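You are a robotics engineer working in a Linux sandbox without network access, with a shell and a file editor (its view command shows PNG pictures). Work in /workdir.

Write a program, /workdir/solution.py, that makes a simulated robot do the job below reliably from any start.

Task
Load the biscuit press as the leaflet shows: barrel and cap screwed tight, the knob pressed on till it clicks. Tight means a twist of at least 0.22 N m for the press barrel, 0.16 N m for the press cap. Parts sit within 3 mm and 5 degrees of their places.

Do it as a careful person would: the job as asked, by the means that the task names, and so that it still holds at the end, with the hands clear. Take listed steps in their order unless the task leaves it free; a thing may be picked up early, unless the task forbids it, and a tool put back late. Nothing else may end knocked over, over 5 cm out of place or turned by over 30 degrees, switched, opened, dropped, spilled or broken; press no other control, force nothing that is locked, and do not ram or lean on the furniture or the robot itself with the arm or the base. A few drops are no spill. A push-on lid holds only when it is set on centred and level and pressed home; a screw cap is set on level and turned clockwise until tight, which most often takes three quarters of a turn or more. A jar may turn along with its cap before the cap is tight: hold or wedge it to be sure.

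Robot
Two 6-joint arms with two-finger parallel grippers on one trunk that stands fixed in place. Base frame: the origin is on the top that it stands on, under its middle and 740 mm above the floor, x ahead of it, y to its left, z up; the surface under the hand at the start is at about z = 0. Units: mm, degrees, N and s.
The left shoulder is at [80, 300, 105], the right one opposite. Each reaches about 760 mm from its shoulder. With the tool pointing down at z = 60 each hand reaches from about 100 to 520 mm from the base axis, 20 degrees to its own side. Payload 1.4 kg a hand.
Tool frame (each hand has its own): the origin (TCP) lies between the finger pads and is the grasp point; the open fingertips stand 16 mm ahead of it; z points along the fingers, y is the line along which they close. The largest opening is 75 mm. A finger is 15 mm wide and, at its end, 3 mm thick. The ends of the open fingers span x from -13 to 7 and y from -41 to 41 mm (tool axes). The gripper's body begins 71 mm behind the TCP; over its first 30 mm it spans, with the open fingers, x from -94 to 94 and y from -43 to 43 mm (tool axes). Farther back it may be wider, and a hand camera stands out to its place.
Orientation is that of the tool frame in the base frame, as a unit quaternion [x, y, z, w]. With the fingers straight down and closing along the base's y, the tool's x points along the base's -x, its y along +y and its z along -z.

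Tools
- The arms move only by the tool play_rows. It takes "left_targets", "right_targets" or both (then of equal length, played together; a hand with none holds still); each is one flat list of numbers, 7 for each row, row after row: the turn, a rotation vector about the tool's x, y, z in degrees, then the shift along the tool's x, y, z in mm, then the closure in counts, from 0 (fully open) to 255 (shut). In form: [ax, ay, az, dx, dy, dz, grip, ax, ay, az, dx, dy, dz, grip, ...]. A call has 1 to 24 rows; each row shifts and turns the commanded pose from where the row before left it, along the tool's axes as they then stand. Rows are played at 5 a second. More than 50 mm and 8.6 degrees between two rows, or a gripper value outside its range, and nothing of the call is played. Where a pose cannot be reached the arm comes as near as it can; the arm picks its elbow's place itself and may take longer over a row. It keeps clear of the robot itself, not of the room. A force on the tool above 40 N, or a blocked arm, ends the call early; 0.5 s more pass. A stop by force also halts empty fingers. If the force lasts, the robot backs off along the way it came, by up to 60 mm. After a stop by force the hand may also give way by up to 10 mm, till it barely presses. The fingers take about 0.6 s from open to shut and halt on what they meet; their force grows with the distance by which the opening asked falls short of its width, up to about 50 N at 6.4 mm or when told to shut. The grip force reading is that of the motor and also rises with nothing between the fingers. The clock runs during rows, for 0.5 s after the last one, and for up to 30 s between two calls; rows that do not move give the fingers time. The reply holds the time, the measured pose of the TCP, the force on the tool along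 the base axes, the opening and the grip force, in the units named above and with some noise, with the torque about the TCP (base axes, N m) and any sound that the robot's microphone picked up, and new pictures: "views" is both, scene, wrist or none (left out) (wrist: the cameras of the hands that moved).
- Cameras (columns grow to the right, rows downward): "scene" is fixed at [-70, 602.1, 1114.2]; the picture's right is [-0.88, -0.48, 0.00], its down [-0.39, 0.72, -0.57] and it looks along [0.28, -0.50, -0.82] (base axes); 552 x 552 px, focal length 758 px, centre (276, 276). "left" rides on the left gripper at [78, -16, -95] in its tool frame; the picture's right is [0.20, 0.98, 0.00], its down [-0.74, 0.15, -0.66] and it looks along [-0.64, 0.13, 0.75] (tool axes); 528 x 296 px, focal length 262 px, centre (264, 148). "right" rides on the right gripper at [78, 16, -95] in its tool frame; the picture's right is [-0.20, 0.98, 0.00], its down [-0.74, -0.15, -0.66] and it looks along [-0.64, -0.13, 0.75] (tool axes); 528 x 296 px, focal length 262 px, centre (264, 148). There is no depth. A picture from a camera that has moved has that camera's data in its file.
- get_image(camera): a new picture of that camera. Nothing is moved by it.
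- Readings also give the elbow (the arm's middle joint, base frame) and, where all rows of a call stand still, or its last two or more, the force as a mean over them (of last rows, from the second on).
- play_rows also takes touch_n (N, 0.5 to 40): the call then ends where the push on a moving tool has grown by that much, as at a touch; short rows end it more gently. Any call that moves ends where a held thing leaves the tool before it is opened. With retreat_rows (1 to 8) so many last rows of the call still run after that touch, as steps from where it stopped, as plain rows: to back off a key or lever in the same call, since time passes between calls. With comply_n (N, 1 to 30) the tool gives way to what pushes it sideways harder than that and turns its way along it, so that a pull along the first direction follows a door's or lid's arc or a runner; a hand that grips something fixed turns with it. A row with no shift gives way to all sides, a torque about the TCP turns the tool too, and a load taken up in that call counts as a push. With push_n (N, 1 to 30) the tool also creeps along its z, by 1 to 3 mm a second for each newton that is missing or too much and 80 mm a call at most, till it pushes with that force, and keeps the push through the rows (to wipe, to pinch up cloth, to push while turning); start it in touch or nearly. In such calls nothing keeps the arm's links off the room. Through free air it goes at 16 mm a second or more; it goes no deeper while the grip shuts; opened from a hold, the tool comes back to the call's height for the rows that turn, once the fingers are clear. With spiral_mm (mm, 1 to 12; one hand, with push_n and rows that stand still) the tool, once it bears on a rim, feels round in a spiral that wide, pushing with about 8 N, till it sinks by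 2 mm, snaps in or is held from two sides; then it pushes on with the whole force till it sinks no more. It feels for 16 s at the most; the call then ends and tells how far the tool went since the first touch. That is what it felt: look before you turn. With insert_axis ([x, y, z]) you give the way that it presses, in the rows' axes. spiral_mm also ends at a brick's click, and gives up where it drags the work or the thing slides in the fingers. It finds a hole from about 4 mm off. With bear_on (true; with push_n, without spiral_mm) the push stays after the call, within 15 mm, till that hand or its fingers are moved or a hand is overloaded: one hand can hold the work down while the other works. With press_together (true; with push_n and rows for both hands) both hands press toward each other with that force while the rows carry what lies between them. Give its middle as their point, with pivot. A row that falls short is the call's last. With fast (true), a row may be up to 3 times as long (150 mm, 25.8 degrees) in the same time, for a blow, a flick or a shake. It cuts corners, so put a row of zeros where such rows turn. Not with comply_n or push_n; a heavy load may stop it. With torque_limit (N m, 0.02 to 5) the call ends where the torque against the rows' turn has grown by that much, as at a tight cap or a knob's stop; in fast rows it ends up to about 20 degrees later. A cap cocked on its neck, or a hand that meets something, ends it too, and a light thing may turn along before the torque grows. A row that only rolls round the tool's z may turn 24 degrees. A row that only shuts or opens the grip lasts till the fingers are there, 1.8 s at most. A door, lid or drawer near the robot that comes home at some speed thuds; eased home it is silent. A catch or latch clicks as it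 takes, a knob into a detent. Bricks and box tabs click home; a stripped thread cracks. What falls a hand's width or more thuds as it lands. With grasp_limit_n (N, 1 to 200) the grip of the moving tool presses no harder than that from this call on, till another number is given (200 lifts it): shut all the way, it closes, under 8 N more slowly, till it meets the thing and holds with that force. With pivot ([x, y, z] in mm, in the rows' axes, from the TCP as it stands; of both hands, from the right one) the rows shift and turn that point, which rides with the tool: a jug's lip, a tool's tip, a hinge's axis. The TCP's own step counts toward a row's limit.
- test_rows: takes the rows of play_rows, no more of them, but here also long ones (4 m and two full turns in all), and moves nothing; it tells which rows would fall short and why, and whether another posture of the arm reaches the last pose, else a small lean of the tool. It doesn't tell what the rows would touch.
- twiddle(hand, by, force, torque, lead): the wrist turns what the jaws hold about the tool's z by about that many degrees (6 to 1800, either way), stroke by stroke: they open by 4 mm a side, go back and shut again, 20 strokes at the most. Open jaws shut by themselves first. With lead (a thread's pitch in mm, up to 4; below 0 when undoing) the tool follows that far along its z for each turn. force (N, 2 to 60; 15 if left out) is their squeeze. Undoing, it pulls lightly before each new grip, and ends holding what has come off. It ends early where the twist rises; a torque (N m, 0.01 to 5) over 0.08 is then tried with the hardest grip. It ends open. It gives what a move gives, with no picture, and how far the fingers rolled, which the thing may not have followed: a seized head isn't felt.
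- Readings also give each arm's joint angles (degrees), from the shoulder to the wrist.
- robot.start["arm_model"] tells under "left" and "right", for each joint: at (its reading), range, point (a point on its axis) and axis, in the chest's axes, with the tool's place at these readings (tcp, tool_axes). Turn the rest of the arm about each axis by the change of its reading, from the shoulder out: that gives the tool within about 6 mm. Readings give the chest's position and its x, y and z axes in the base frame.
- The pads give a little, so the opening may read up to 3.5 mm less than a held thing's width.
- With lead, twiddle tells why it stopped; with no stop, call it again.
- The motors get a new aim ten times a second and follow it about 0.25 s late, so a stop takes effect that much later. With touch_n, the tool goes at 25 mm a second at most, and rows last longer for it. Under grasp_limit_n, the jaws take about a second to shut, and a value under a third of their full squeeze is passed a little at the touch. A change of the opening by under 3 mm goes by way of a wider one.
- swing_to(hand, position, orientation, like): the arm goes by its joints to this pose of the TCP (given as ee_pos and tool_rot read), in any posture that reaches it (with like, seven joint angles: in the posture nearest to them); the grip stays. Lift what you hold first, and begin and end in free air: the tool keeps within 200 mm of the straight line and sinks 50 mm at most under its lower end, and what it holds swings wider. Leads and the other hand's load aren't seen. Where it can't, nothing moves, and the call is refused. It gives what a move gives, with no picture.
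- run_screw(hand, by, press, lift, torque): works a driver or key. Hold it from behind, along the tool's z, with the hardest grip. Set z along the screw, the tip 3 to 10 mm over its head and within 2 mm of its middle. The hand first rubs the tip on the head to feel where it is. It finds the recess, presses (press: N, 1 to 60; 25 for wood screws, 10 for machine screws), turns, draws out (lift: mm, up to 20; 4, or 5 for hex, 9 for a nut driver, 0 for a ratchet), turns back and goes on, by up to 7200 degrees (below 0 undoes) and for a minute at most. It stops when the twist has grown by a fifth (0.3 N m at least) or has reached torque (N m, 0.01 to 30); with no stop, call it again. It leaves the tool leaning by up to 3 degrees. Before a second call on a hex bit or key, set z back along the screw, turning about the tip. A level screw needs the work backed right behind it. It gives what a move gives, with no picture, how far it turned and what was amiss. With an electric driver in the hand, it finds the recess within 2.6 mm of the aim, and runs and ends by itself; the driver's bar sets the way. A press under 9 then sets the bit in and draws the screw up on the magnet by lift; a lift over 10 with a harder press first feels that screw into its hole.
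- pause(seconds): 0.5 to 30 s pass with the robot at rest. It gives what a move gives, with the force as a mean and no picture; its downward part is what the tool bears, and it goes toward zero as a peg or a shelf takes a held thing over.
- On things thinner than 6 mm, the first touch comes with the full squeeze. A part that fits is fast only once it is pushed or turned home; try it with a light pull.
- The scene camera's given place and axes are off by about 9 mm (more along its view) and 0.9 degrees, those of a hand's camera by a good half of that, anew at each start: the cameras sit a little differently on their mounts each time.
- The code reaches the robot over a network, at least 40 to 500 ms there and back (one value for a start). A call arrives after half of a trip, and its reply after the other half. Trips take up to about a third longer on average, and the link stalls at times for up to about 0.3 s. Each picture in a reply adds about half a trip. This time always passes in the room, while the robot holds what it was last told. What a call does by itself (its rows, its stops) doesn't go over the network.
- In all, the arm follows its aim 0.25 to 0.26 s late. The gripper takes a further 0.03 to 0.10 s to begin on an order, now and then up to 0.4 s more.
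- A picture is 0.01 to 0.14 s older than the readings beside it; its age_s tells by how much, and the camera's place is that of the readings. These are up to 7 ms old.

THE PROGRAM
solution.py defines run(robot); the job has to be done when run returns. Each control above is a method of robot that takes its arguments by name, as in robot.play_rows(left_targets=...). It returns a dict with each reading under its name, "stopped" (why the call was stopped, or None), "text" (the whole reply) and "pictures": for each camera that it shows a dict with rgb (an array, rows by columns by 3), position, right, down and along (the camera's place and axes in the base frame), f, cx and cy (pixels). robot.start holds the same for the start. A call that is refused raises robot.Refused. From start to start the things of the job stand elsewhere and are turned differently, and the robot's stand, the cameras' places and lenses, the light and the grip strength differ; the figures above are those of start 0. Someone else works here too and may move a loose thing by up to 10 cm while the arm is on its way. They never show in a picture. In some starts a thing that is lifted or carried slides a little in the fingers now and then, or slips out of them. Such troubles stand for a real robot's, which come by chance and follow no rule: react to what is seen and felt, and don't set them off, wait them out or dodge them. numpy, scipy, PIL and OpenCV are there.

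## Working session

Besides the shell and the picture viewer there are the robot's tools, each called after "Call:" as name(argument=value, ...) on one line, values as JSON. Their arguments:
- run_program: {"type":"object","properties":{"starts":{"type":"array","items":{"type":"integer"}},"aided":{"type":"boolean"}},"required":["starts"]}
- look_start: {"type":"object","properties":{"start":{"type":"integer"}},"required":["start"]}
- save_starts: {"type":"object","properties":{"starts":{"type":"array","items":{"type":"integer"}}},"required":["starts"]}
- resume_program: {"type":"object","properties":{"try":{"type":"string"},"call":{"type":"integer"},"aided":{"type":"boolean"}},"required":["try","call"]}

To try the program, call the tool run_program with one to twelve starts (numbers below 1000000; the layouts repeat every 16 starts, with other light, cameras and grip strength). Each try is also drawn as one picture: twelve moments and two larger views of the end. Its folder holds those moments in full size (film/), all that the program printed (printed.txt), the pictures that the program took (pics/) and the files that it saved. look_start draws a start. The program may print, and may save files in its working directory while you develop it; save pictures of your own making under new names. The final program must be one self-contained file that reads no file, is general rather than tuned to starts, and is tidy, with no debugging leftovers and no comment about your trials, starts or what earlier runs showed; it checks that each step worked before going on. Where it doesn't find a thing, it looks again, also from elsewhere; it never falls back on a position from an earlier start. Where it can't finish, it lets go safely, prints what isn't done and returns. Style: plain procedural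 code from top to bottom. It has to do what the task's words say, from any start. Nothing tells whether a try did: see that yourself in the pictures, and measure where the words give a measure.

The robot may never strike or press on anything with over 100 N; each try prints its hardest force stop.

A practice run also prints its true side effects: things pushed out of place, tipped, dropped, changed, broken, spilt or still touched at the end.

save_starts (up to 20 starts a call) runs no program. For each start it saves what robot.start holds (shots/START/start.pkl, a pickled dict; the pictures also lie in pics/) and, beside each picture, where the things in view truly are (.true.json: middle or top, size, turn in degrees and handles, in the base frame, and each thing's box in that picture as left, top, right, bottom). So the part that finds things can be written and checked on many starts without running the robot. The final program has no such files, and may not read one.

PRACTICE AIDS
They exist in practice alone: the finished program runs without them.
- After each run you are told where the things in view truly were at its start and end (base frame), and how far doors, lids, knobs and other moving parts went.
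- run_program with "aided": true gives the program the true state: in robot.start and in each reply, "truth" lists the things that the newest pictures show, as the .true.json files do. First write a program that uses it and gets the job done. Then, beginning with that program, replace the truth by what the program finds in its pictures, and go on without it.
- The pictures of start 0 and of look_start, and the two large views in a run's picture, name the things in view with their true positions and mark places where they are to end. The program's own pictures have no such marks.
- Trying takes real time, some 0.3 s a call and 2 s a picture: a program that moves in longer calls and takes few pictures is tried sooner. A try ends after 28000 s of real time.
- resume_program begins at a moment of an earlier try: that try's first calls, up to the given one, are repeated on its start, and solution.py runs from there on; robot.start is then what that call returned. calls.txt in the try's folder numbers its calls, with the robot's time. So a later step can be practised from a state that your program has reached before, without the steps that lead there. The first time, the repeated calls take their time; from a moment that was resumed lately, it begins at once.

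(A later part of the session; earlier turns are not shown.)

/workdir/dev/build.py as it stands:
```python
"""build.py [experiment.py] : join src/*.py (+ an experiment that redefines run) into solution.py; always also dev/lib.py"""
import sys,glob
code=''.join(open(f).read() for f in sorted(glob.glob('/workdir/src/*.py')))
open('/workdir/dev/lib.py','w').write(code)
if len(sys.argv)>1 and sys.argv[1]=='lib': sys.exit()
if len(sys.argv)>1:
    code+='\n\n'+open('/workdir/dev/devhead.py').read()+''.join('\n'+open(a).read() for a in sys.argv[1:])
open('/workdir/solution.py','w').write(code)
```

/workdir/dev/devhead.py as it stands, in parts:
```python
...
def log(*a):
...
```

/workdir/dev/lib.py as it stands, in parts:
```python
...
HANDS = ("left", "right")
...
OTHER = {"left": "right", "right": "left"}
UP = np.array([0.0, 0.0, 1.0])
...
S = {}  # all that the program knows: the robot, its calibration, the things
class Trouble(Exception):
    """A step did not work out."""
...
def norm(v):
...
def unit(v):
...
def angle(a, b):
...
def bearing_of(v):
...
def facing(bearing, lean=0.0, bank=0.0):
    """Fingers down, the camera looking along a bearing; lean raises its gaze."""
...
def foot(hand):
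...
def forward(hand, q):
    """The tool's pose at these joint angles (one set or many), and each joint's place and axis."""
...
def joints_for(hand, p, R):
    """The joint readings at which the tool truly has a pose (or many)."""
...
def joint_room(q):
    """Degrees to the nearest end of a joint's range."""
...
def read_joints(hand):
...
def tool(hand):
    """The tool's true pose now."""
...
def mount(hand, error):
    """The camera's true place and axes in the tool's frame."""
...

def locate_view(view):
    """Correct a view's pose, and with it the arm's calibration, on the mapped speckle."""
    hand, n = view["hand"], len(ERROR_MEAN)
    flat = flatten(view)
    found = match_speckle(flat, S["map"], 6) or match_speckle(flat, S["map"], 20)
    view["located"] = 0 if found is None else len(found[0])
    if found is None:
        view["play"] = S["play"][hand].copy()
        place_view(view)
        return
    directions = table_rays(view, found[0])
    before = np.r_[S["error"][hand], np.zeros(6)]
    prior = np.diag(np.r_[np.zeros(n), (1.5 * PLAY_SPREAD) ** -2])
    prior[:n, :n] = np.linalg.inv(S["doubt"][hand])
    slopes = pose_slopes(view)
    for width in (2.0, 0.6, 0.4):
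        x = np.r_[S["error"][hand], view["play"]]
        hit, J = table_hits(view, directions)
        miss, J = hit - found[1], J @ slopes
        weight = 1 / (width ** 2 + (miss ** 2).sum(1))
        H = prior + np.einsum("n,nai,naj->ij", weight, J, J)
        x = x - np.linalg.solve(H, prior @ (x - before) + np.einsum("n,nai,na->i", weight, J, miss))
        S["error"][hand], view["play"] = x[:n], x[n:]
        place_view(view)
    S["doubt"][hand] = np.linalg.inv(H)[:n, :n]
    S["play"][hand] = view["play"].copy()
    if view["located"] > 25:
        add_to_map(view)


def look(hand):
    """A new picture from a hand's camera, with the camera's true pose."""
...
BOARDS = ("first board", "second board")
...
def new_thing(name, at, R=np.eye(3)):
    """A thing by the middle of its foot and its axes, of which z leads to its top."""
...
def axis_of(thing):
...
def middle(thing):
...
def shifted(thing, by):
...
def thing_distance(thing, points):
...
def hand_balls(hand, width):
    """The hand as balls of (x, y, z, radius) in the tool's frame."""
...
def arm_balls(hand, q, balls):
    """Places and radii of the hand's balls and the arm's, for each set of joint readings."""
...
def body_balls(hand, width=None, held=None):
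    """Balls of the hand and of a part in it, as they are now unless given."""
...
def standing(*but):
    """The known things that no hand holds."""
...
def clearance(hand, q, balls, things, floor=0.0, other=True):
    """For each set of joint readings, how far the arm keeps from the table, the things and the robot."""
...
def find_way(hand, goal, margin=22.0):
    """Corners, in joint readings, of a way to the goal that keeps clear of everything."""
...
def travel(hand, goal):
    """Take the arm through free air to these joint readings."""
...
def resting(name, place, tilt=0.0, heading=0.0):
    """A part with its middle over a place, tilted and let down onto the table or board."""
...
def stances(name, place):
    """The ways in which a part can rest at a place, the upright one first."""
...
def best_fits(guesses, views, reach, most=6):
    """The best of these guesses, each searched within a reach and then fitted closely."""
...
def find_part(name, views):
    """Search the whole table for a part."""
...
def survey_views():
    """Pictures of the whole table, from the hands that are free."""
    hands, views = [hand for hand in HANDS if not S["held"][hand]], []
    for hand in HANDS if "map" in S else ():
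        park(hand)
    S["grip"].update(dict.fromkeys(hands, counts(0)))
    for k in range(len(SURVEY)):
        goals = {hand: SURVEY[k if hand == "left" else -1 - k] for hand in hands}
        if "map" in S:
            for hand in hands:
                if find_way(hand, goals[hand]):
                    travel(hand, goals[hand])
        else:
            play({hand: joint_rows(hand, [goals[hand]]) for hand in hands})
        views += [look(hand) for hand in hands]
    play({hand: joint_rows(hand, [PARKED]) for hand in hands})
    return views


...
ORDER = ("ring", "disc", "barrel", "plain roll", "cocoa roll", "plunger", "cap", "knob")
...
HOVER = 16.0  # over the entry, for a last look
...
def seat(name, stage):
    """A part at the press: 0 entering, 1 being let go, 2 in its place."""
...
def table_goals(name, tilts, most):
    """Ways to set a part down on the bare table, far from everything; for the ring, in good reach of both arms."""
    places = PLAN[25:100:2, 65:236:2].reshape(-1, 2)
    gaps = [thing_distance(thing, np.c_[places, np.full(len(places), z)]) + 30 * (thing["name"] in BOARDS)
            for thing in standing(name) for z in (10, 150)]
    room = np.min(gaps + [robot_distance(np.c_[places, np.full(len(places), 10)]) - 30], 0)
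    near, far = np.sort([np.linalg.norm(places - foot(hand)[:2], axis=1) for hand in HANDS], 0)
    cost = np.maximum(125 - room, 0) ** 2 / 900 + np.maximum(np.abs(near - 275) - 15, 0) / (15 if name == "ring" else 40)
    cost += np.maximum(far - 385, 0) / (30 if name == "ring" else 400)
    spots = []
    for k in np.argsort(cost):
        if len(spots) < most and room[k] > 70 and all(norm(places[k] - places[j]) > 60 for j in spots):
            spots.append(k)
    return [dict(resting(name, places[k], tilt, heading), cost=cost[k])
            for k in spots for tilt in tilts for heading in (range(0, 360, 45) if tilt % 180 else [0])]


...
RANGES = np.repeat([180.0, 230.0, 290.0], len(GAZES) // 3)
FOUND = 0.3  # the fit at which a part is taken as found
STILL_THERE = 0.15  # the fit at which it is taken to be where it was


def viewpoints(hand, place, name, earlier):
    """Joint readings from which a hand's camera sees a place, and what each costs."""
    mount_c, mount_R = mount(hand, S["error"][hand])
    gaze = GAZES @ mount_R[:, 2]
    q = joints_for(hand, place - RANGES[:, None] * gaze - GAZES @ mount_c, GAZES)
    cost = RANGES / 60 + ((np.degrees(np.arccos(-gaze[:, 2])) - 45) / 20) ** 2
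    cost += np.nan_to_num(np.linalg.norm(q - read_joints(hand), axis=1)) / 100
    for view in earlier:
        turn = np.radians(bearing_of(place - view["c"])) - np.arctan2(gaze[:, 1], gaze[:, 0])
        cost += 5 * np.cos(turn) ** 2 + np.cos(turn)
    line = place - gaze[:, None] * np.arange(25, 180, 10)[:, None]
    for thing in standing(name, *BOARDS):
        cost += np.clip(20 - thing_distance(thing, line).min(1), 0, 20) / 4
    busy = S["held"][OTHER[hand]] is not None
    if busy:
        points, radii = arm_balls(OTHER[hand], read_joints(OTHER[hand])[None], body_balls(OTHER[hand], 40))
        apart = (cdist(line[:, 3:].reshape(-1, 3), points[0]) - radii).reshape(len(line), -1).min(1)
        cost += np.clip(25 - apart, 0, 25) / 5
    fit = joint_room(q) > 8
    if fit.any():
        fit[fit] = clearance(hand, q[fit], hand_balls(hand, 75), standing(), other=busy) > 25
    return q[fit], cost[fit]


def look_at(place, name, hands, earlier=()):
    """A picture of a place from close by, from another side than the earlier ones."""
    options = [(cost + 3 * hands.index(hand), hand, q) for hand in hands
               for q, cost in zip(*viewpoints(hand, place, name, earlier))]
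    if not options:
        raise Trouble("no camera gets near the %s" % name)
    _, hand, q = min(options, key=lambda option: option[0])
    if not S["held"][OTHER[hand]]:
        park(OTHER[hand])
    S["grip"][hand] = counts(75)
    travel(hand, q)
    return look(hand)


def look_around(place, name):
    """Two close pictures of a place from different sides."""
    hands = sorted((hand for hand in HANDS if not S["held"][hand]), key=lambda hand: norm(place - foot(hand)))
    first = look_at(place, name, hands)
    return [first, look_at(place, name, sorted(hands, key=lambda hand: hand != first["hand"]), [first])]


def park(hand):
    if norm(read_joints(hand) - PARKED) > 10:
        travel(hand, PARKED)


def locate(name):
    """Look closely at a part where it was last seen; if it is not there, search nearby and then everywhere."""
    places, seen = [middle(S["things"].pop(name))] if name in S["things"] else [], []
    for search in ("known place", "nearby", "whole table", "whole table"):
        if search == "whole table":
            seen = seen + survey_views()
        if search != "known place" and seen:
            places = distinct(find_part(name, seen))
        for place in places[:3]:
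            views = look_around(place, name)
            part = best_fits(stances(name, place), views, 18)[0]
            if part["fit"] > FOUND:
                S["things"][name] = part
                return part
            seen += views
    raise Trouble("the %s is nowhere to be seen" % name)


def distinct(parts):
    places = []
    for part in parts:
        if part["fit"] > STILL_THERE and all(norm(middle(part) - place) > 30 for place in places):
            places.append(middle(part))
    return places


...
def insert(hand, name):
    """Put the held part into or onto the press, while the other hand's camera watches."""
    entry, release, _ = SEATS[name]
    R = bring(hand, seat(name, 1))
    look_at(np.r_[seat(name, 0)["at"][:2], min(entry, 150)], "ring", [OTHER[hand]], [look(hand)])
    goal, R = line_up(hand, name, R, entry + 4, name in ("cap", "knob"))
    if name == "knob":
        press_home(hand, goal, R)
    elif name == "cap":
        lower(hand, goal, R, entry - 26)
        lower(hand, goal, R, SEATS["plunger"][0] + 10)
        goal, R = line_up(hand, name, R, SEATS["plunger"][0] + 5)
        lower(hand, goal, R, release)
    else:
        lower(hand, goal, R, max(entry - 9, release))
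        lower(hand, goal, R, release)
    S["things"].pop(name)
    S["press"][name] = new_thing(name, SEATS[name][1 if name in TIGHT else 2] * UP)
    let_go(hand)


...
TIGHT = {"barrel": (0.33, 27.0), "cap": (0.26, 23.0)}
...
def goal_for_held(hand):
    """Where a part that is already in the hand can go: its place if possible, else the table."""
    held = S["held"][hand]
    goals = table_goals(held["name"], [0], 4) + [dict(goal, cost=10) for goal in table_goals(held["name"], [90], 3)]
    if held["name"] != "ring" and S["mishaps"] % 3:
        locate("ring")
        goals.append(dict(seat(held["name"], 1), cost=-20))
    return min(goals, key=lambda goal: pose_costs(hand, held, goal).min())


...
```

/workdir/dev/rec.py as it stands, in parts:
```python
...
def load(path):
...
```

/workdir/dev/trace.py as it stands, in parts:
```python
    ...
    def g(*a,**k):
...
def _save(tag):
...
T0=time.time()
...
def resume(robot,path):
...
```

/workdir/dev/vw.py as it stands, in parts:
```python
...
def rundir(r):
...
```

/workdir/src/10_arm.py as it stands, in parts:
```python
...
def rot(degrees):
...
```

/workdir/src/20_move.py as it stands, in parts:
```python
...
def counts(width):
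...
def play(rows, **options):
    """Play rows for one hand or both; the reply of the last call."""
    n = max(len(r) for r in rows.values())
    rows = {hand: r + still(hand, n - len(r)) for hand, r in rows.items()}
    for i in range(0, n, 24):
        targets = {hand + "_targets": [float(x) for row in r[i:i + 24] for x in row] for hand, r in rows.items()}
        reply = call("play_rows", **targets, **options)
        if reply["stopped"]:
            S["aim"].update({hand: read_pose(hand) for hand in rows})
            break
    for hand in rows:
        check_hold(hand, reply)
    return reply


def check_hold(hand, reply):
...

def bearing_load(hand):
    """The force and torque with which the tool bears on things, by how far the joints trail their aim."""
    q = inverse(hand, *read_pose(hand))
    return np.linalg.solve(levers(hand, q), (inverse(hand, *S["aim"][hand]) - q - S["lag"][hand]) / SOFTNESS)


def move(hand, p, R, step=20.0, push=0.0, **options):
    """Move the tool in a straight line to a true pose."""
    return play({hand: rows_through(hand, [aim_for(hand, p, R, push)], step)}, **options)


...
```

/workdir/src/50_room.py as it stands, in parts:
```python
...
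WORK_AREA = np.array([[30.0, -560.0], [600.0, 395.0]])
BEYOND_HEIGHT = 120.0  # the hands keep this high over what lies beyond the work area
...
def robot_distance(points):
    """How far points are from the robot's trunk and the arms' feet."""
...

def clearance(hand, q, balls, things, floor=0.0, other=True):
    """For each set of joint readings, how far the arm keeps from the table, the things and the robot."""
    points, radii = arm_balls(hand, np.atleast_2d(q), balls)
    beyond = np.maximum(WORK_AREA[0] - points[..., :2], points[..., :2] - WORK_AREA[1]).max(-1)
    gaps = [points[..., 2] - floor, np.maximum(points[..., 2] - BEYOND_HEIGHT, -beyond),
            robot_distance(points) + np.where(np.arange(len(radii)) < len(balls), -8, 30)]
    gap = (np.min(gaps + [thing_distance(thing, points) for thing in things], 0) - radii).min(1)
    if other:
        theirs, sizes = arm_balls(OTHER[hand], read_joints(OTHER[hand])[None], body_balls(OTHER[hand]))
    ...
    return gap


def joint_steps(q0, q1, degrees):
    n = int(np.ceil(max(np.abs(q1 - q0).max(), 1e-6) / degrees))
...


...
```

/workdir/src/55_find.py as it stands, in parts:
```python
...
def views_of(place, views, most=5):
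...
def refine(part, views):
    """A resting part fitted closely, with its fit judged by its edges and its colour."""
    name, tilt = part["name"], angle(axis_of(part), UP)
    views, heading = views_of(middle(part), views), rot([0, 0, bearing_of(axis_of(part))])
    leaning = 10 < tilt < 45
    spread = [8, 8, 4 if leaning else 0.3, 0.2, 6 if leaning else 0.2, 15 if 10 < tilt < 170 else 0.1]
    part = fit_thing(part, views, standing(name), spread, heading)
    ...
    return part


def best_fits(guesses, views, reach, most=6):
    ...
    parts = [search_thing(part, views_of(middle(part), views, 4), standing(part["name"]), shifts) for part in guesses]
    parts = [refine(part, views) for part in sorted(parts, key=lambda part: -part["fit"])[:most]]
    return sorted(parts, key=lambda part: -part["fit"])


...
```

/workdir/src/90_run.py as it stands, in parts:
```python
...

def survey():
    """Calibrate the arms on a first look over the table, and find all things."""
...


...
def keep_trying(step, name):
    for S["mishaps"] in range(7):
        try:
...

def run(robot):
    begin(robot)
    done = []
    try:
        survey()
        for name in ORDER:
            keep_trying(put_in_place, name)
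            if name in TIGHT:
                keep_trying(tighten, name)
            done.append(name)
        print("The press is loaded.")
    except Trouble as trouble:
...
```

```bash
cd /workdir; cat runs/019_start33/dev.txt | cut -c1-220 | head -80; cat dev/devhead.py dev/rec.py dev/vw.py dev/ov.py; ls runs/019_start33
```

```text
[30]   first board [ 307.7 -237.5    0. ] tilt 0.0@130 fit 0.77
[30]   second board [294.4 102.8  -0. ] tilt 0.0@-110 fit 0.79
[30]   leaflet [592.5 -36.1  99.9] tilt 60.0@-179 fit 0.74
[30]   disc [226.7 102.3  29.8] tilt 0.1@57 fit 0.53
[30]   cap [370.6 -23.1   0.3] tilt 0.0@-103 fit 0.77
[30]   knob [ 396.5 -125.7    0.1] tilt 0.0@-130 fit 0.53
[30]   cocoa roll [280.7 208.5  -0. ] tilt 0.0@-108 fit 0.59
[30]   plain roll [221.3   4.4   0.2] tilt 0.0@72 fit 0.72
[30]   ring [ 220.8 -108.     0.1] tilt 0.0@10 fit 0.60
[30]   barrel [ 316.  -126.9   -0.2] tilt 0.2@62 fit 0.46
[30]   plunger [ 370.9 -333.     0.1] tilt 0.1@74 fit 0.60
[30] ===== put ring t=48 real=69
[34]   best_fits ['16r', '17r'] ring [ 221.  -107.9    0.2] tilt 0.1@178 fit 0.66 | next [(180, 0.24)]
[34]   move right cost 4.2 lean -0 world 0 to ring [156. -76.   0.] tilt 0.0@0 fit 0.00
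[36]    again ['18r'] ring fit 0.63 d [-0.1 -0.4  0.3]
[38]    again ['19r'] ring fit 0.63 d [-0.1 -0.   0.1]
[42]    again ['20r'] ring fit 0.61 d [ 0.1  0.1 -0.2]
[45]    in hand ['21r'] held [-1.3 -0.3 30.7] lean -0.7 y0.1 fit 0.55
[47]    in hand ['22r'] held [-0.8 -0.3 30.2] lean -0.8 y0.0 fit 0.60
[57]   best_fits ['23r', '24r'] ring [157.4 -74.7   0.1] tilt 0.2@-72 fit 0.67 | next [(180, 0.23)]
[57] ===== put disc t=114 real=111
[63]   best_fits ['25l', '26l'] disc [226.7 102.3  29.8] tilt 0.1@-161 fit 0.61 | next [(0, np.float64(0.3))]
[63]   move left cost 0.9 lean 10 world 10 to press
[65]    again ['27l'] disc fit 0.50 d [-0.1  0.4  0.1]
[67]    again ['28l'] disc fit 0.50 d [ 0.1 -0.1  0.1]
[69]    again ['29l'] disc fit 0.50 d [-0.1 -0.1  0.1]
[72]    in hand ['30l'] held [ 0.2  0.3 12. ] lean 10.6 y-0.1 fit 0.41
[74] TROUBLE no camera gets near the ring < look_at insert put_in_place keep_trying run fit 0.41
[74] ===== put disc t=147 real=132
[74] TROUBLE no camera gets near the ring < look_at look_around locate goal_for_held put_in_place keep_trying run fit 0.41
[74] ===== put disc t=147 real=132
[93]   best_fits ['32r', '33r', '34r', '35r'] ring [157.4 -74.6   0.2] tilt 0.1@119 fit 0.63 | next [(180, 0.31), (0, 0.3)]
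[97]   best_fits ['40r', '41r'] ring [157.5 -74.8   0.2] tilt 0.1@-92 fit 0.66 | next [(180, 0.22)]
[101] TROUBLE no camera gets near the ring < look_at insert put_in_place keep_trying run fit 0.22
[101] ===== put disc t=215 real=187
[101] TROUBLE the disc cannot be put down as it is held < bring set_down put_in_place keep_trying run fit 0.22
[101] ===== put disc t=215 real=187
[101] TROUBLE no camera gets near the ring < look_at look_around locate goal_for_held put_in_place keep_trying run fit 0.22
[101] ===== put disc t=215 real=187
[120]   best_fits ['43r', '44r', '45r', '46r'] ring [157.4 -74.7   0.2] tilt 0.0@114 fit 0.62 | next [(180, 0.31), (0, 0.3)]
[124]   best_fits ['51r', '52r'] ring [157.4 -74.8   0.1] tilt 0.1@-88 fit 0.67 | next [(180, 0.23)]
[128] TROUBLE no camera gets near the ring < look_at insert put_in_place keep_trying run fit 0.23
[128] ===== put disc t=284 real=243
[128] TROUBLE the disc cannot be put down as it is held < bring set_down put_in_place keep_trying run fit 0.23
[128] TROUBLE the disc could not be fitted < keep_trying run fit 0.23
[129] END t=290 real=247
import sys, time, pickle
sys.path.insert(0,'/workdir/dev')
from rec import Rec
np.set_printoptions(precision=2,suppress=True,linewidth=200)
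_log=None
def log(*a):
    global _log
    if _log is None: _log=open('dev.txt','w')
    print(f"[{getattr(S.get('robot'),'n',0)}]",*a,file=_log,flush=True)
_views=None
def keep(view,tag=''):
    global _views
    if _views is None: _views=open('views.pkl','wb')
    v={k:view[k] for k in ('hand','rgb','q','read','opening','play','K','c','R','p','tool','located','other','held') if k in view}
    v['tag']=tag; v['call']=S['robot'].n; v['truth']=S['read'].get('truth')
    pickle.dump(v,_views); _views.flush()
import pickle, atexit
class Rec:
    """Robot proxy that records every call and reply."""
    def __init__(s, robot):
        s.r=robot; s.start=robot.start; s.Refused=robot.Refused; s.f=open('log.pkl','wb')
        pickle.dump(('start',{},robot.start),s.f); s.n=0
    def __getattr__(s,name):
        fn=getattr(s.r,name)
        def call(**k):
            try: r=fn(**k)
            except s.Refused as e:
                pickle.dump((name,k,{'refused':str(e)}),s.f); s.f.flush(); raise
            s.n+=1
            pickle.dump((name,k,r),s.f); s.f.flush(); return r
        return call
def load(path):
    out=[]
    with open(path,'rb') as f:
        while True:
            try: out.append(pickle.load(f))
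            except EOFError: return out
import sys,glob,numpy as np,cv2
from rec import load
from mont import montage
def rundir(r):
    return sorted(glob.glob(f'/workdir/runs/*{r}'))[-1]
def views(run): return load(rundir(run)+'/views.pkl')
def gam(im,g=0.7): return (255*(im/255.)**g).astype(np.uint8)
if __name__=='__main__':
    V=views(sys.argv[1])
    if len(sys.argv)==2:
        print(' '.join(f"{i}:{v['hand'][0]}:{v['tag']}" for i,v in enumerate(V)));sys.exit()
    idx=[i%len(V) for i in eval(sys.argv[2])]; cols=int(sys.argv[3]) if len(sys.argv)>3 else 3
    sc=float(sys.argv[4]) if len(sys.argv)>4 else 1
    montage([gam(V[i]['rgb']) for i in idx],cols,'/tmp/m.png',[f"{i} c{V[i]['call']} {V[i]['hand'][0]} {V[i]['tag']}" for i in idx],sc)
"""ov.py RUN idx crop scale : crops round the centre"""
from offl import *
import sys
V=views(sys.argv[1]);idx=eval(sys.argv[2]);x0,y0,x1,y1=eval(sys.argv[3]) if len(sys.argv)>3 else (114,0,414,230);sc=float(sys.argv[4]) if len(sys.argv)>4 else 1.6
montage([cv2.resize(gam(V[i]['rgb'],0.8)[y0:y1,x0:x1],None,fx=sc,fy=sc,interpolation=cv2.INTER_CUBIC) for i in idx],int(sys.argv[5]) if len(sys.argv)>5 else 3,'/tmp/m.png',[str(i) for i in idx],1)
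S_101.pkl
S_128.pkl
S_30.pkl
S_57.pkl
S_74.pkl
calls.txt
dev.txt
film
film.png
log.pkl
pics
printed.txt
solution.py
views.pkl
```

```bash
cd /workdir/dev; cat offl.py; cat > t11.py <<'EOF'
import sys,pickle
from lib import *
import lib
np.set_printoptions(precision=1,suppress=True,linewidth=200)
S.update(pickle.load(open('/workdir/runs/019_start33/S_74.pkl','rb')))
print(S['read']['left_joint angles'],S['read']['right_joint angles'],tool('left')[0])
hand='right';place=np.r_[S['things']['ring']['at'][:2],34]
mount_c, mount_R = mount(hand, S["error"][hand])
G=np.array([facing(b,l) for b in range(0,360,15) for l in (-30,-15,0,15,30)])
for r in (150,180,230,290,350,420):
    gaze=G@mount_R[:,2]
    q=joints_for(hand,place-r*gaze-G@mount_c,G)
    fit=joint_room(q)>8
    if not fit.any(): print(r,'none');continue
    c0=clearance(hand,q[fit],hand_balls(hand,75),standing(),other=False);c1=clearance(hand,q[fit],hand_balls(hand,75),standing())
    print(r,fit.sum(),(c0>20).sum(),(c1>10).sum(),[(int(bearing_of(g)),int(np.degrees(np.arcsin(-g[2]))),int(a),int(b)) for g,a,b in zip(gaze[fit],c0,c1) if b>0][:14])
EOF
python3 build.py lib; OMP_NUM_THREADS=1 python3 t11.py
```

```text
"""offline helpers: rebuild S and views from a run"""
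from lib import *
import lib,pickle,time,os
from vw import *
from rec import load
np.set_printoptions(precision=2,suppress=True,linewidth=200)
SH={'press foot ring':'ring','star disc':'disc','plain dough roll':'plain','cocoa dough roll':'cocoa','press plunger':'plunger','press barrel':'barrel','press cap':'cap','plunger knob':'knob','dough board':'DB','press parts board':'PB','biscuit press leaflet':'L'}
RUNS=['007_start16','007_start17','007_start18','005_start3','007_start20','007_start21','007_start22','007_start23','007_start24']+[f'008_start{k}' for k in range(25,32)]
def setup(run):
    with open(rundir(run)+'/log.pkl','rb') as f: st=pickle.load(f)[2]
    class R0: start=st
    begin(R0); return st
def truth(run,n=60):
    T={}
    with open(rundir(run)+'/log.pkl','rb') as f:
        for i in range(n):
            try: r=pickle.load(f)[2]
            except EOFError: break
            for t in r.get('truth') or []:
                if t['name'] in SH: T.setdefault(SH[t['name']],t)
    return T
def recal(run,force=False,n=16):
    fn=f'/workdir/dev/cache/{run}.pkl'
    if os.path.exists(fn) and not force:
        V,s=pickle.load(open(fn,'rb'));S.clear();S.update(s);S.update(things={},press={},lag={h:np.zeros(6) for h in HANDS},grey={},held=dict.fromkeys(HANDS));return V
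    setup(run);V=views(run)[:n]
    for v in V: v['play']=np.zeros(6);place_view(v)
    calibrate(V)
    V=[{k:v[k] for k in ('hand','rgb','q','read','opening','play','K','c','R','p','tool')} for v in V]
    os.makedirs('/workdir/dev/cache',exist_ok=True)
    pickle.dump((V,{k:v for k,v in S.items() if k not in('robot','read')}),open(fn,'wb'))
    return V
def draw(v,things,g=0.7,sc=1,col=(0,255,0)):
    im=cv2.resize(gam(v['rgb'],g),None,fx=sc,fy=sc,interpolation=cv2.INTER_CUBIC)
    for t in things:
        P=outline(t,v['c'])[0];P=P[(P-v['c'])@v['R'][:,2]>20]
        for u in project(v,P): cv2.circle(im,tuple(np.round((u+.5)*sc-.5).astype(int).tolist()),0 if sc<2 else 1,col,-1)
    return im
def rigid(run):
    """complex a,b : mine = a*truth+b"""
    F=pickle.load(open('/workdir/dev/cache/fits.pkl','rb'))[run];T=truth(run)
    A=np.array([T[k.split()[0]]['centre'][:2] for k in F])@[1,1j];B=np.array([p['at'][:2] for p in F.values()])@[1,1j]
    return np.linalg.lstsq(np.c_[A,np.ones(len(A))],B,rcond=None)[0]
[77.0, 25.8, 0.0, 84.9, 56.2, 95.7, 12.3] [-15.7, -32.1, 0.0, 98.1, 73.9, 89.5, -0.6] [157.5 -72.7  62.6]Traceback (most recent call last):
  File "/workdir/dev/t11.py", line 7, in <module>
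    hand='right';place=np.r_[S['things']['ring']['at'][:2],34]
                             ~~~~~~~~~~~^^^^^^^^
KeyError: 'ring'
```

```bash
cd /workdir/dev; sed -i "s/^hand='right'/S['things']['ring']=new_thing('ring',[157.4,-74.7,0]);hand='right'/" t11.py; OMP_NUM_THREADS=1 python3 t11.py
```

```text
[77.0, 25.8, 0.0, 84.9, 56.2, 95.7, 12.3] [-15.7, -32.1, 0.0, 98.1, 73.9, 89.5, -0.6] [157.5 -72.7  62.6]
150 68 0 0 []
180 60 29 0 []
230 44 23 0 []
290 10 2 0 []
350 none
420 none
```

View /workdir/runs/019_start33/film.png

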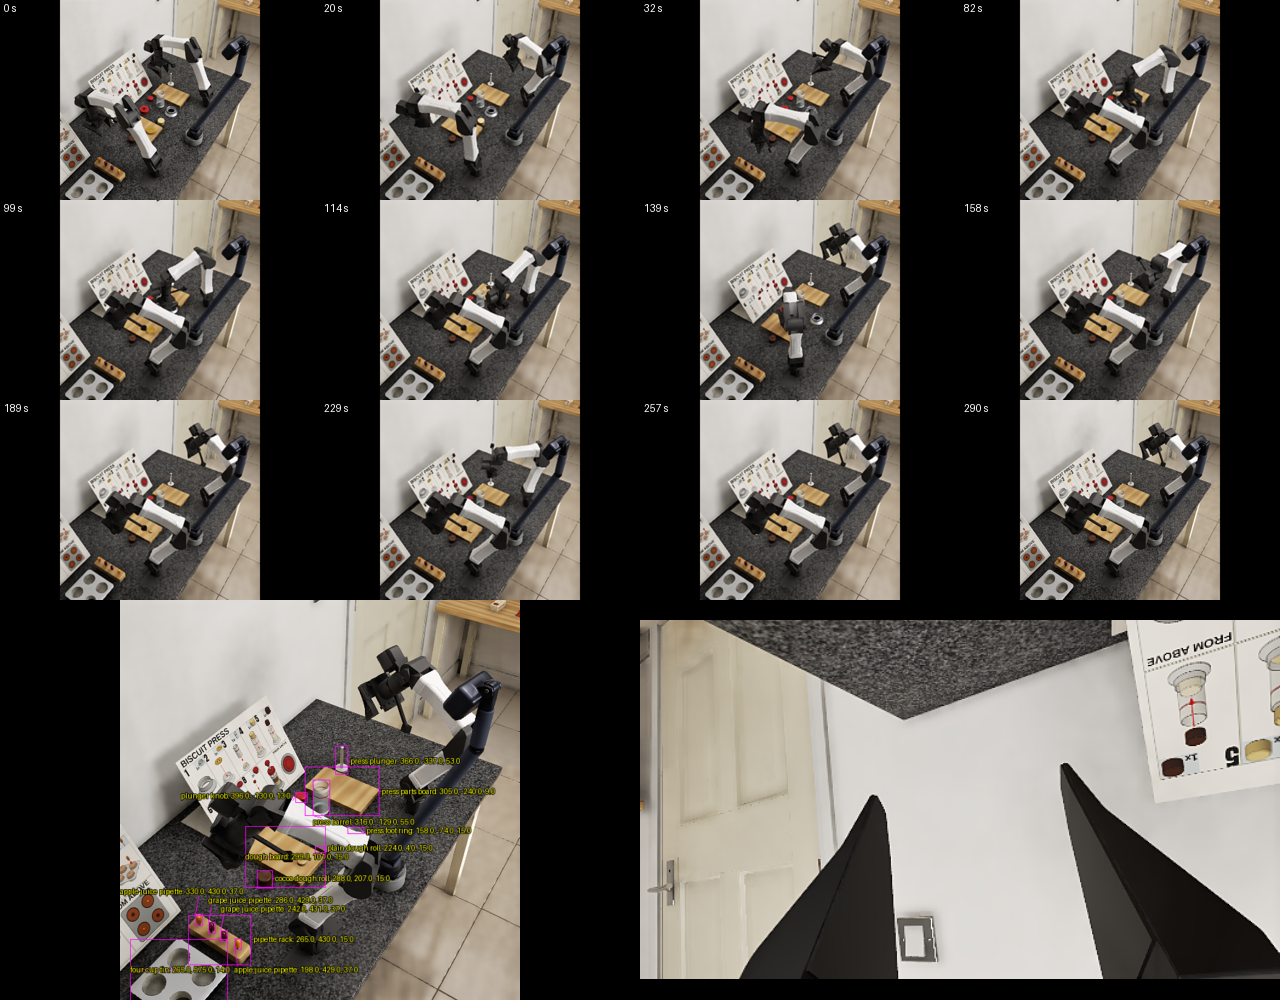

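```bash
cd /workdir/dev; python3 - <<'EOF'
import re
p='/workdir/src/70_look.py';s=open(p).read()
a=s.index('GAZES = ');b=s.index('def look_around')
s=s[:a]+'''FOUND = 0.3  # the fit at which a part is taken as found
STILL_THERE = 0.15  # the fit at which it is taken to be where it was


@cache
def gazes():
    """Ways to look at a place: the tool's axes, where the place is in the camera's frame, and a cost."""
    turns = [(facing(bearing, lean, bank), abs(bank) / 30) for bearing in range(0, 360, 15)
             for lean in (-15, 0, 15, 30) for bank in (0, -30, 30)]
    spots = [(far * unit([aside, -0.15 * bool(aside), 1]), far / 60 + 2 * abs(aside))
             for far in (180, 230, 290, 350) for aside in (0, -0.45, 0.45)]
    return [np.array(column) for column in zip(*((R, spot, a + b) for R, a in turns for spot, b in spots))]


def viewpoints(hand, place, name, earlier):
    """Joint readings from which a hand's camera sees a place well, and what each costs."""
    (R, spot, cost), (mount_c, mount_R) = gazes(), mount(hand, S["error"][hand])
    gaze = (R @ mount_R @ spot[:, :, None])[:, :, 0]
    q = joints_for(hand, place - gaze - R @ mount_c, R)
    fit = joint_room(q) > 8
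    q, cost, gaze = q[fit], cost[fit], gaze[fit] / np.linalg.norm(gaze[fit], axis=1, keepdims=True)
    cost = cost + ((np.degrees(np.arccos(-gaze[:, 2])) - 45) / 20) ** 2
    cost += np.linalg.norm(q - read_joints(hand), axis=1) / 100
    for view in earlier:
        turn = np.radians(bearing_of(place - view["c"])) - np.arctan2(gaze[:, 1], gaze[:, 0])
        cost += 5 * np.cos(turn) ** 2 + np.cos(turn)
    line = place - gaze[:, None] * np.arange(25, 180, 10)[:, None]
    for thing in standing(name, *BOARDS):
        cost += np.clip(20 - thing_distance(thing, line).min(1), 0, 20) / 4
    busy = S["held"][OTHER[hand]] is not None
    if busy and len(q):
        points, radii = arm_balls(OTHER[hand], read_joints(OTHER[hand])[None], body_balls(OTHER[hand], 40))
        apart = (cdist(line[:, 3:].reshape(-1, 3), points[0]) - radii).reshape(len(line), -1).min(1)
        cost += np.clip(25 - apart, 0, 25) / 5
    options = []
    for batch in np.split(np.argsort(cost), range(40, len(q), 40)):
        if len(batch) and not options:
            gaps = clearance(hand, q[batch], hand_balls(hand, 75), standing(), other=busy)
            options = [{"cost": cost[k], "hand": hand, "q": q[k]} for k in batch[gaps > 25]]
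    return options


def go_to_look(place, name, hands, earlier=()):
    """Take a camera close to a place, to another side of it than the earlier views; its hand, if one gets there."""
    options = [dict(option, cost=option["cost"] + 3 * k) for k, hand in enumerate(hands)
               for option in viewpoints(hand, place, name, earlier)]
    for option in sorted(options, key=by_cost)[:3]:
        hand = option["hand"]
        if not S["held"][OTHER[hand]]:
            park(OTHER[hand])
        S["grip"][hand] = counts(75)
        if find_way(hand, option["q"]):
            travel(hand, option["q"])
            return hand
    return None


'''+s[b:]
a=s.index('def look_around');b=s.index('def park')
s=s[:a]+'''def look_around(place, name):
    """Two close pictures of a place from different sides."""
    hands = sorted((hand for hand in HANDS if not S["held"][hand]), key=lambda hand: norm(place - foot(hand)))
    views = []
    for _ in range(2):
        chosen = go_to_look(place, name, hands, views)
        if chosen:
            views.append(look(chosen))
            hands.sort(key=lambda hand: hand != chosen)
    return views


'''+s[b:]
a=s.index('def locate');b=s.index('def distinct')
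s=s[:a]+'''def locate(name):
    """Look closely at a part where it was last seen; if it is not there, search nearby and then everywhere."""
    places, seen = [middle(S["things"][name])] if name in S["things"] else [], []
    for search in ("known place", "nearby", "whole table", "whole table"):
        if search == "whole table":
            seen = seen + survey_views()
        if search != "known place" and seen:
            places = distinct(find_part(name, seen))
        for place in places[:3]:
            views = look_around(place, name)
            part = best_fits(stances(name, place), views, 18)[0]
            if part["fit"] > FOUND:
                S["things"][name] = part
                return part
            seen += views
    raise Trouble("the %s is nowhere to be seen" % name)


'''+s[b:]
open(p,'w').write(s)

p='/workdir/src/75_handle.py';s=open(p).read()
s=s.replace('''look_at(np.r_[seat(name, 0)["at"][:2], min(entry, 150)], "ring", [OTHER[hand]], [look(hand)])''','''go_to_look(np.r_[seat(name, 0)["at"][:2], min(entry, 140)], "ring", [OTHER[hand]], [look(hand)])''')
open(p,'w').write(s)

p='/workdir/src/20_move.py';s=open(p).read()
s=s.replace('check_hold(hand, reply)','check_hold(hand)')
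a=s.index('def bearing_load');b=s.index('def move(')
s=s[:a]+s[b:]
open(p,'w').write(s)

p='/workdir/src/65_plan.py';s=open(p).read()
s=s.replace('''    return [dict(resting(name, places[k], tilt, heading), cost=cost[k])''','''    return [dict(shifted(resting(name, places[k], tilt, heading), 6 * UP * (name == "disc")), cost=cost[k])''')
open(p,'w').write(s)

p='/workdir/src/90_run.py';s=open(p).read()
s=s.replace('''        locate("ring")
        goals.append''','''        park(hand)
        locate("ring")
        goals.append''')
open(p,'w').write(s)
EOF
python3 build.py lib; cat > t11.py <<'EOF'
import sys,pickle,time
from lib import *
np.set_printoptions(precision=1,suppress=True,linewidth=200)
S.update(pickle.load(open('/workdir/runs/019_start33/S_74.pkl','rb')))
S['things']['ring']=new_thing('ring',[157.4,-74.7,0]);hand='right';place=np.r_[S['things']['ring']['at'][:2],34]
p,R=tool('left');c=p+R@mount('left',S['error']['left'])[0]
t=time.time();O=viewpoints(hand,place,'ring',[{'c':c}]);print(time.time()-t,len(O),bearing_of(place-c))
for o in O[:5]:
    p,R,_=forward(hand,o['q']);cc=p+R@mount(hand,S['error'][hand])[0];g=place-cc
    print(round(o['cost'],1),o['q'],norm(g),bearing_of(g),90-angle(g,-UP))
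EOF
OMP_NUM_THREADS=1 python3 t11.py
```

```text
0.19051098823547363 1 -49.6045609703485
9.9 [135.6 -33.6 118.6  80.  113.7  56.9] 345.72914612878293 41.74171850131189 29.638750540426933
```

```bash
cd /workdir/dev; python3 - <<'EOF'
import re,glob
p='/workdir/src/50_room.py';s=open(p).read()
a=s.index('def clearance');b=s.index('def joint_steps')
s=s[:a]+'''def clearance(hand, q, balls, things, other=(0,)):
    """For each set of joint readings, how far the arm keeps from the table, the things and the robot.

    The other arm counts as it stands and is raised by each of the heights in other.
    """
    points, radii = arm_balls(hand, np.atleast_2d(q), balls)
    beyond = np.maximum(WORK_AREA[0] - points[..., :2], points[..., :2] - WORK_AREA[1]).max(-1)
    gaps = [points[..., 2], np.maximum(points[..., 2] - BEYOND_HEIGHT, -beyond),
            robot_distance(points) + np.where(np.arange(len(radii)) < len(balls), -8, 30)]
    gaps += [thing_distance(thing, points) for thing in things]
    for height in other:
        theirs, sizes = arm_balls(OTHER[hand], read_joints(OTHER[hand])[None], body_balls(OTHER[hand]))
        theirs, sizes = np.r_[theirs[0, :-12:4], theirs[0, -12:]], np.r_[sizes[:-12:4], sizes[-12:]]
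        apart = cdist(points.reshape(-1, 3), theirs + height * UP) - sizes
        gaps.append(apart.min(1).reshape(len(points), -1) - 12)
    return (np.min(gaps, 0) - radii).min(1)


'''+s[b:]
open(p,'w').write(s)
for p in glob.glob('/workdir/src/*.py'):
    s=open(p).read();s=s.replace('other=False','other=()');open(p,'w').write(s)
p='/workdir/src/70_look.py';s=open(p).read()
s=s.replace('for lean in (-15, 0, 15, 30) for bank','for lean in (-15, 0, 15, 30, 45) for bank')
s=s.replace('''        turn = np.radians(bearing_of(place - view["c"])) - np.arctan2(gaze[:, 1], gaze[:, 0])
        cost += 5 * np.cos(turn) ** 2 + np.cos(turn)
''','''        cost += 7 * (gaze @ unit(place - view["c"])) ** 2
''')
s=s.replace('def viewpoints(hand, place, name, earlier):','def viewpoints(hand, place, name, earlier, other):')
s=s.replace('''    busy = S["held"][OTHER[hand]] is not None
    if busy and len(q):''','''    if other and len(q):''')
s=s.replace('standing(), other=busy)','standing(), other)')
s=s.replace('''def go_to_look(place, name, hands, earlier=()):''','''def go_to_look(place, name, hands, earlier, other=(0,)):''')
s=s.replace('''for option in viewpoints(hand, place, name, earlier)]''','''for option in viewpoints(hand, place, name, earlier, other if S["held"][OTHER[hand]] else ())]''')
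open(p,'w').write(s)
p='/workdir/src/75_handle.py';s=open(p).read()
s=s.replace('''"ring", [OTHER[hand]], [look(hand)])''','''"ring", [OTHER[hand]], [look(hand)],
               np.linspace(20, release - entry - HOVER, 3).tolist())''')
open(p,'w').write(s)
EOF
python3 build.py lib; sed -i "s/\[{'c':c}\])/[{'c':c}],[20,0,-16])/" t11.py; OMP_NUM_THREADS=1 python3 t11.py
```

```text
0.33321166038513184 1 -49.6045609703485
9.2 [  1.5   0.4 119.3  79.3  59.2 -59.3] 289.1625531773099 96.97286782844611 21.60713386213746
```

```bash
cd /workdir/dev; cat > go.py <<'EOF'
"""go.py RUN CALL FIRSTSTEP [LASTSTEP] [extra.py]: build a solution that resumes; steps like disc, barrel, barrel+ (tighten)"""
import sys,subprocess
from vw import rundir
run,call,first=sys.argv[1:4];last=sys.argv[4] if len(sys.argv)>4 else 'knob'
open('/tmp/res.py','w').write(f'''
def run(robot):
    resume(robot,"{rundir(run)}/S_{call}.pkl")
    steps=[n+t for n in ORDER for t in (('','+') if n in TIGHT else ('',))]
    try:
        for s in steps[steps.index("{first}"):steps.index("{last}")+1]:
            keep_trying(tighten if s[-1]=='+' else put_in_place,s.rstrip('+'))
    except _Trouble as t: print("GIVEN UP",t)
    else: _save('end')
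    log('END',f"t={{S['read']['time_s']:.0f}} real={{time.time()-T0:.0f}}")
''')
subprocess.run(['python3','build.py','trace.py','/tmp/res.py']+sys.argv[5:])
EOF
sed -i 's/in range(7):/in range(TRIES):/; s/^def survey():/TRIES = 7\n\n\ndef survey():/' ../src/90_run.py
cat >> trace.py <<'EOF'
TRIES=2
EOF
python3 go.py 019_start33 57 disc
```

```text
(no output)
```

Call:
resume_program(try="019_start33", call=57, aided=true)

```text
start 33: the program ran to its end; ended at 397 s after 157 calls; force stops 0; side effects: press plain is still touched; picture: runs/020_start33/film.png
truly, at the start (base frame, mm): press foot ring middle [221.0, -108.0, 15.0], turned 98.0 degrees; star disc middle [231.0, 102.0, 31.0], turned -91.0 degrees; plain dough roll middle [224.0, 4.0, 15.0], turned -71.0 degrees; cocoa dough roll middle [288.0, 207.0, 15.0], turned -81.0 degrees; press plunger middle [366.0, -337.0, 53.0], turned -108.0 degrees; press barrel middle [316.0, -129.0, 55.0], turned -5.0 degrees; press cap middle [373.0, -27.0, 12.0], turned 8.0 degrees; plunger knob middle [396.0, -130.0, 13.0], turned 65.0 degrees; press parts board middle [305.0, -240.0, 9.0], turned -90.0 degrees; apple juice pipette middle [330.0, 430.0, 37.0], turned -90.0 degrees; grape juice pipette middle [286.0, 429.0, 37.0], turned -90.0 degrees; pipette rack middle [265.0, 430.0, 15.0], turned -90.0 degrees; grape juice pipette middle [242.0, 431.0, 37.0], turned -90.0 degrees; dough board middle [299.0, 101.0, 15.0], turned -91.0 degrees; apple juice pipette middle [198.0, 429.0, 37.0], turned -90.0 degrees; biscuit press leaflet middle [563.0, -44.0, 133.0], turned -90.0 degrees
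truly, at the end (base frame, mm): press foot ring middle [153.0, -77.0, 15.0], turned 72.0 degrees; star disc middle [154.0, -78.0, 17.0], turned -116.0 degrees; plain dough roll middle [148.0, -77.0, 160.0], turned -73.0 degrees; cocoa dough roll middle [288.0, 207.0, 15.0], turned -81.0 degrees; press barrel middle [153.0, -77.0, 73.0], turned -2.0 degrees; press cap middle [373.0, -27.0, 12.0], turned 8.0 degrees; plunger knob middle [396.0, -130.0, 13.0], turned 65.0 degrees; press parts board middle [305.0, -240.0, 9.0], turned -90.0 degrees; dough board middle [299.0, 101.0, 15.0], turned -91.0 degrees; biscuit press leaflet middle [563.0, -44.0, 133.0], turned -90.0 degrees
Trying again, for the ring is not where it was
Trying again, for the ring is not where it was
GIVEN UP the plain roll could not be fitted
```

```bash
cd /workdir; cat runs/020_start33/dev.txt | cut -c1-200
```

```text
[0] ===== put disc t=114 real=50
[6]   best_fits ['0l', '1l'] disc [226.8 102.4  29.8] tilt 0.0@-174 fit 0.61 | next [(0, np.float64(0.27))]
[6]   move left cost 1.0 lean 10 world 10 to press
[9]    again ['2l'] disc fit 0.51 d [-0.2  0.3  0.1]
[11]    again ['3l'] disc fit 0.50 d [ 0.  -0.1  0.1]
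[14]    again ['4l'] disc fit 0.50 d [-0.   0.   0.1]
[17]    in hand ['5l'] held [-0.8  0.  12.7] lean 8.4 y-0.1 fit 0.38
[22]    in hand ['7l', '8r'] held [-0.5  0.4 12.6] lean 9.7 y-0.1 fit 0.52
[22]    again ['7l', '8r'] ring fit 0.62 d [-0.1  0.3  0.2]
[25]    lined up F [ 1.  -0.9 -0.5] Tz 0.01 w 48.5 foot [ 0.2 -0.4 37.9] goal [ 0.   0.  33.7]
[26]    lowered 34 F [ 0.2 -0.9  0.1] Tz -0.01 w 48.5 foot [ 0.2 -0.9 34.9]
[27]    lowered 34 F [ 0.1  0.1 -0.9] Tz -0.03 w 48.5 foot [-0.1 -1.  34.9]
[32]    again ['9l', '10r'] ring fit 0.68 d [-0.7 -0.1  0.2]
[32]    seated ['9l', '10r'] disc 0.20 disc [157.4 -75.1  16.4] tilt 0.8@80 fit 0.43 ring [156.7 -74.6   0.6]
[32] ===== put barrel t=162 real=85
[38]   best_fits ['11r', '12r'] barrel [ 316.2 -126.5   -0.1] tilt 0.0@14 fit 0.44 | next [(180, 0.37), (90, 0.1)]
[38]   move right cost 0.7 lean 20 world 20 to press
[40]    again ['13r'] barrel fit 0.37 d [-0.2  0.   0.1]
[42]    again ['14r'] barrel fit 0.34 d [0. 0. 0.]
[44]    again ['15r'] barrel fit 0.32 d [-0.   0.1 -0. ]
[47]    in hand ['16r'] held [26.2 -0.1 77. ] lean 20.0 y0.0 fit 0.35
[52]    in hand ['18l', '19r'] held [25.8 -0.5 77.4] lean 20.1 y-0.2 fit 0.39
[52]    again ['18l', '19r'] ring fit 0.52 d [ 0.  -0.8 -0.1]
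[58]    in hand ['20l', '21r'] held [26.  -0.3 77.5] lean 20.1 y-0.4 fit 0.36
[58]    again ['20l', '21r'] ring fit 0.48 d [ 0.  -0.1 -0. ]
[59]    lined up F [ 0.9 -0.5 -0.8] Tz -0.01 w 50.8 foot [-0.5 -0.4 33.4] goal [ 0.   0.  23.5]
[60]    lowered 24 F [-0.2  0.7 -0.4] Tz 0.01 w 50.8 foot [-0.4  1.3 25. ]
[61]    lowered 24 F [ 0.4 -0.3 -0.1] Tz 0.0 w 50.8 foot [-0.4  1.2 25. ]
[66]    again ['22l', '23r'] ring fit 0.44 d [-0.6  0.9 -0.4]
[66]    seated ['22l', '23r'] barrel 0.06 barrel [156.  -74.3  23.9] tilt 0.1@-14 fit 0.41 ring [156.1 -74.7   0.1]
[66] ===== tighten barrel t=208 real=122
[69]    again ['24r'] ring fit 0.38 d [ 0.  -0.1  0.1]
[78]    swing right lean 0 push 9.0 turned 199 of 200 stop False z 120.2 F [-1.5 -1.3  7.2] Tz 0.03 w 51.2
[88]    swing right lean 0 push 9.0 turned 199 of 200 stop False z 118.8 F [1.1 0.5 7.7] Tz -0.01 w 51.2
[99]    swing right lean 0 push 9.0 turned 199 of 200 stop False z 117.5 F [-1.4  0.7  7.1] Tz 0.06 w 51.2
[108]    robot: stopped in row 21 (right hand): the torque grew by the amount asked; the commanded pose is now the measured one
[108]    swing right lean 0 push 27.0 turned 135 of 200 stop True z 118.4 F [-1.  -1.8  0.9] Tz 0.01 w 50.8
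[110]    robot: stopped in row 3 (right hand): the torque grew by the amount asked; the commanded pose is now the measured one
[110]    swing right lean 0 push 27.0 turned 10 of 65 stop True z 119.5 F [ 0.3 -1.4  0.2] Tz 0.01 w 50.8
[112]    swing right lean 0 push 27.0 turned 8 of 12 stop False z 114.8 F [-4.7 -1.3 25.9] Tz 0.27 w 50.8
[121]    again ['25r', '26r'] ring fit 0.50 d [-3.7 -3.2 -0.3]
[121]    seated ['25r', '26r'] barrel 0.10 barrel [152.5 -77.7  17.8] tilt 0.1@-110 fit 0.42 ring [152.5 -77.9  -0.1]
[121] ===== put plain roll t=321 real=211
[127]   best_fits ['27l', '28l'] plain roll [221.2   4.6   0.2] tilt 0.0@92 fit 0.60 | next [(90, 0.26), (90, np.float64(0.25))]
[127]   move left cost 1.4 lean 20 world 20 to press
[130]    again ['29l'] plain roll fit 0.44 d [-0.1  0.4  0.2]
[132]    again ['30l'] plain roll fit 0.30 d [-0.2  0.3  0.2]
[137]    again ['31l'] plain roll fit 0.21 d [-0.1  0.1 -0.1]
[140]    in hand ['32l'] held [ 8.3  0.3 30. ] lean 20.5 y0.2 fit 0.36
[145]    in hand ['34l', '35r'] held [ 7.9  0.2 30.3] lean 21.0 y0.2 fit 0.44
[145] TROUBLE the ring is not where it was < see_again see_press line_up insert put_in_place keep_trying fit 0.00
[145] ===== put plain roll t=363 real=238
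[151]   best_fits ['36r', '37r'] ring [152.3 -77.8  -0. ] tilt 0.2@-15 fit 0.44 | next [(180, 0.1)]
[157]    in hand ['39l', '40r'] held [ 8.2  0.1 29.9] lean 20.7 y0.1 fit 0.44
[157] TROUBLE the ring is not where it was < see_again see_press line_up insert put_in_place keep_trying fit 0.00
[157] TROUBLE the plain roll could not be fitted < keep_trying fit 0.00
[157] END t=397 real=263
```

```bash
cd /workdir/dev; python3 vw.py 020_start33 "[7,8,18,19,34,35]" 2 1
```

```text
(no output)
```

View /tmp/m.png

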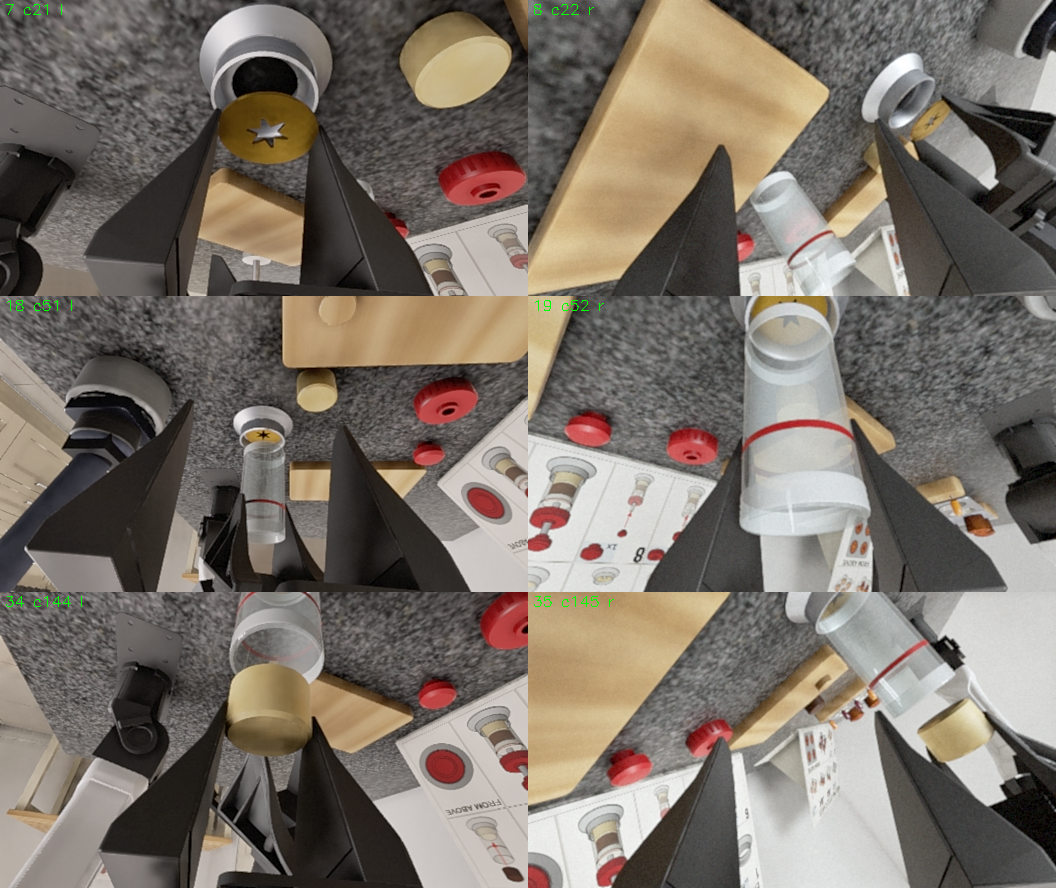

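```bash
cd /workdir/dev; python3 - <<'EOF'
p='/workdir/src/55_find.py';s=open(p).read()
s=s.replace('''    views, heading = views_of(middle(part), views), rot([0, 0, bearing_of(axis_of(part))])
    leaning = 10 < tilt < 45
''','''    heading, leaning = rot([0, 0, bearing_of(axis_of(part))]), 10 < tilt < 45
''')
s=s.replace('''    parts = [refine(part, views) for part in sorted(parts, key=lambda part: -part["fit"])[:most]]
    return sorted(parts, key=lambda part: -part["fit"])
''','''    parts = [refine(part, views_of(middle(part), views)) for part in best_first(parts)[:most]]
    return best_first(parts)


def best_first(parts):
    return sorted(parts, key=lambda part: -part["fit"])
''')
open(p,'w').write(s)
EOF
python3 go.py 020_start33 121 "plain roll"
```

```text
(no output)
```

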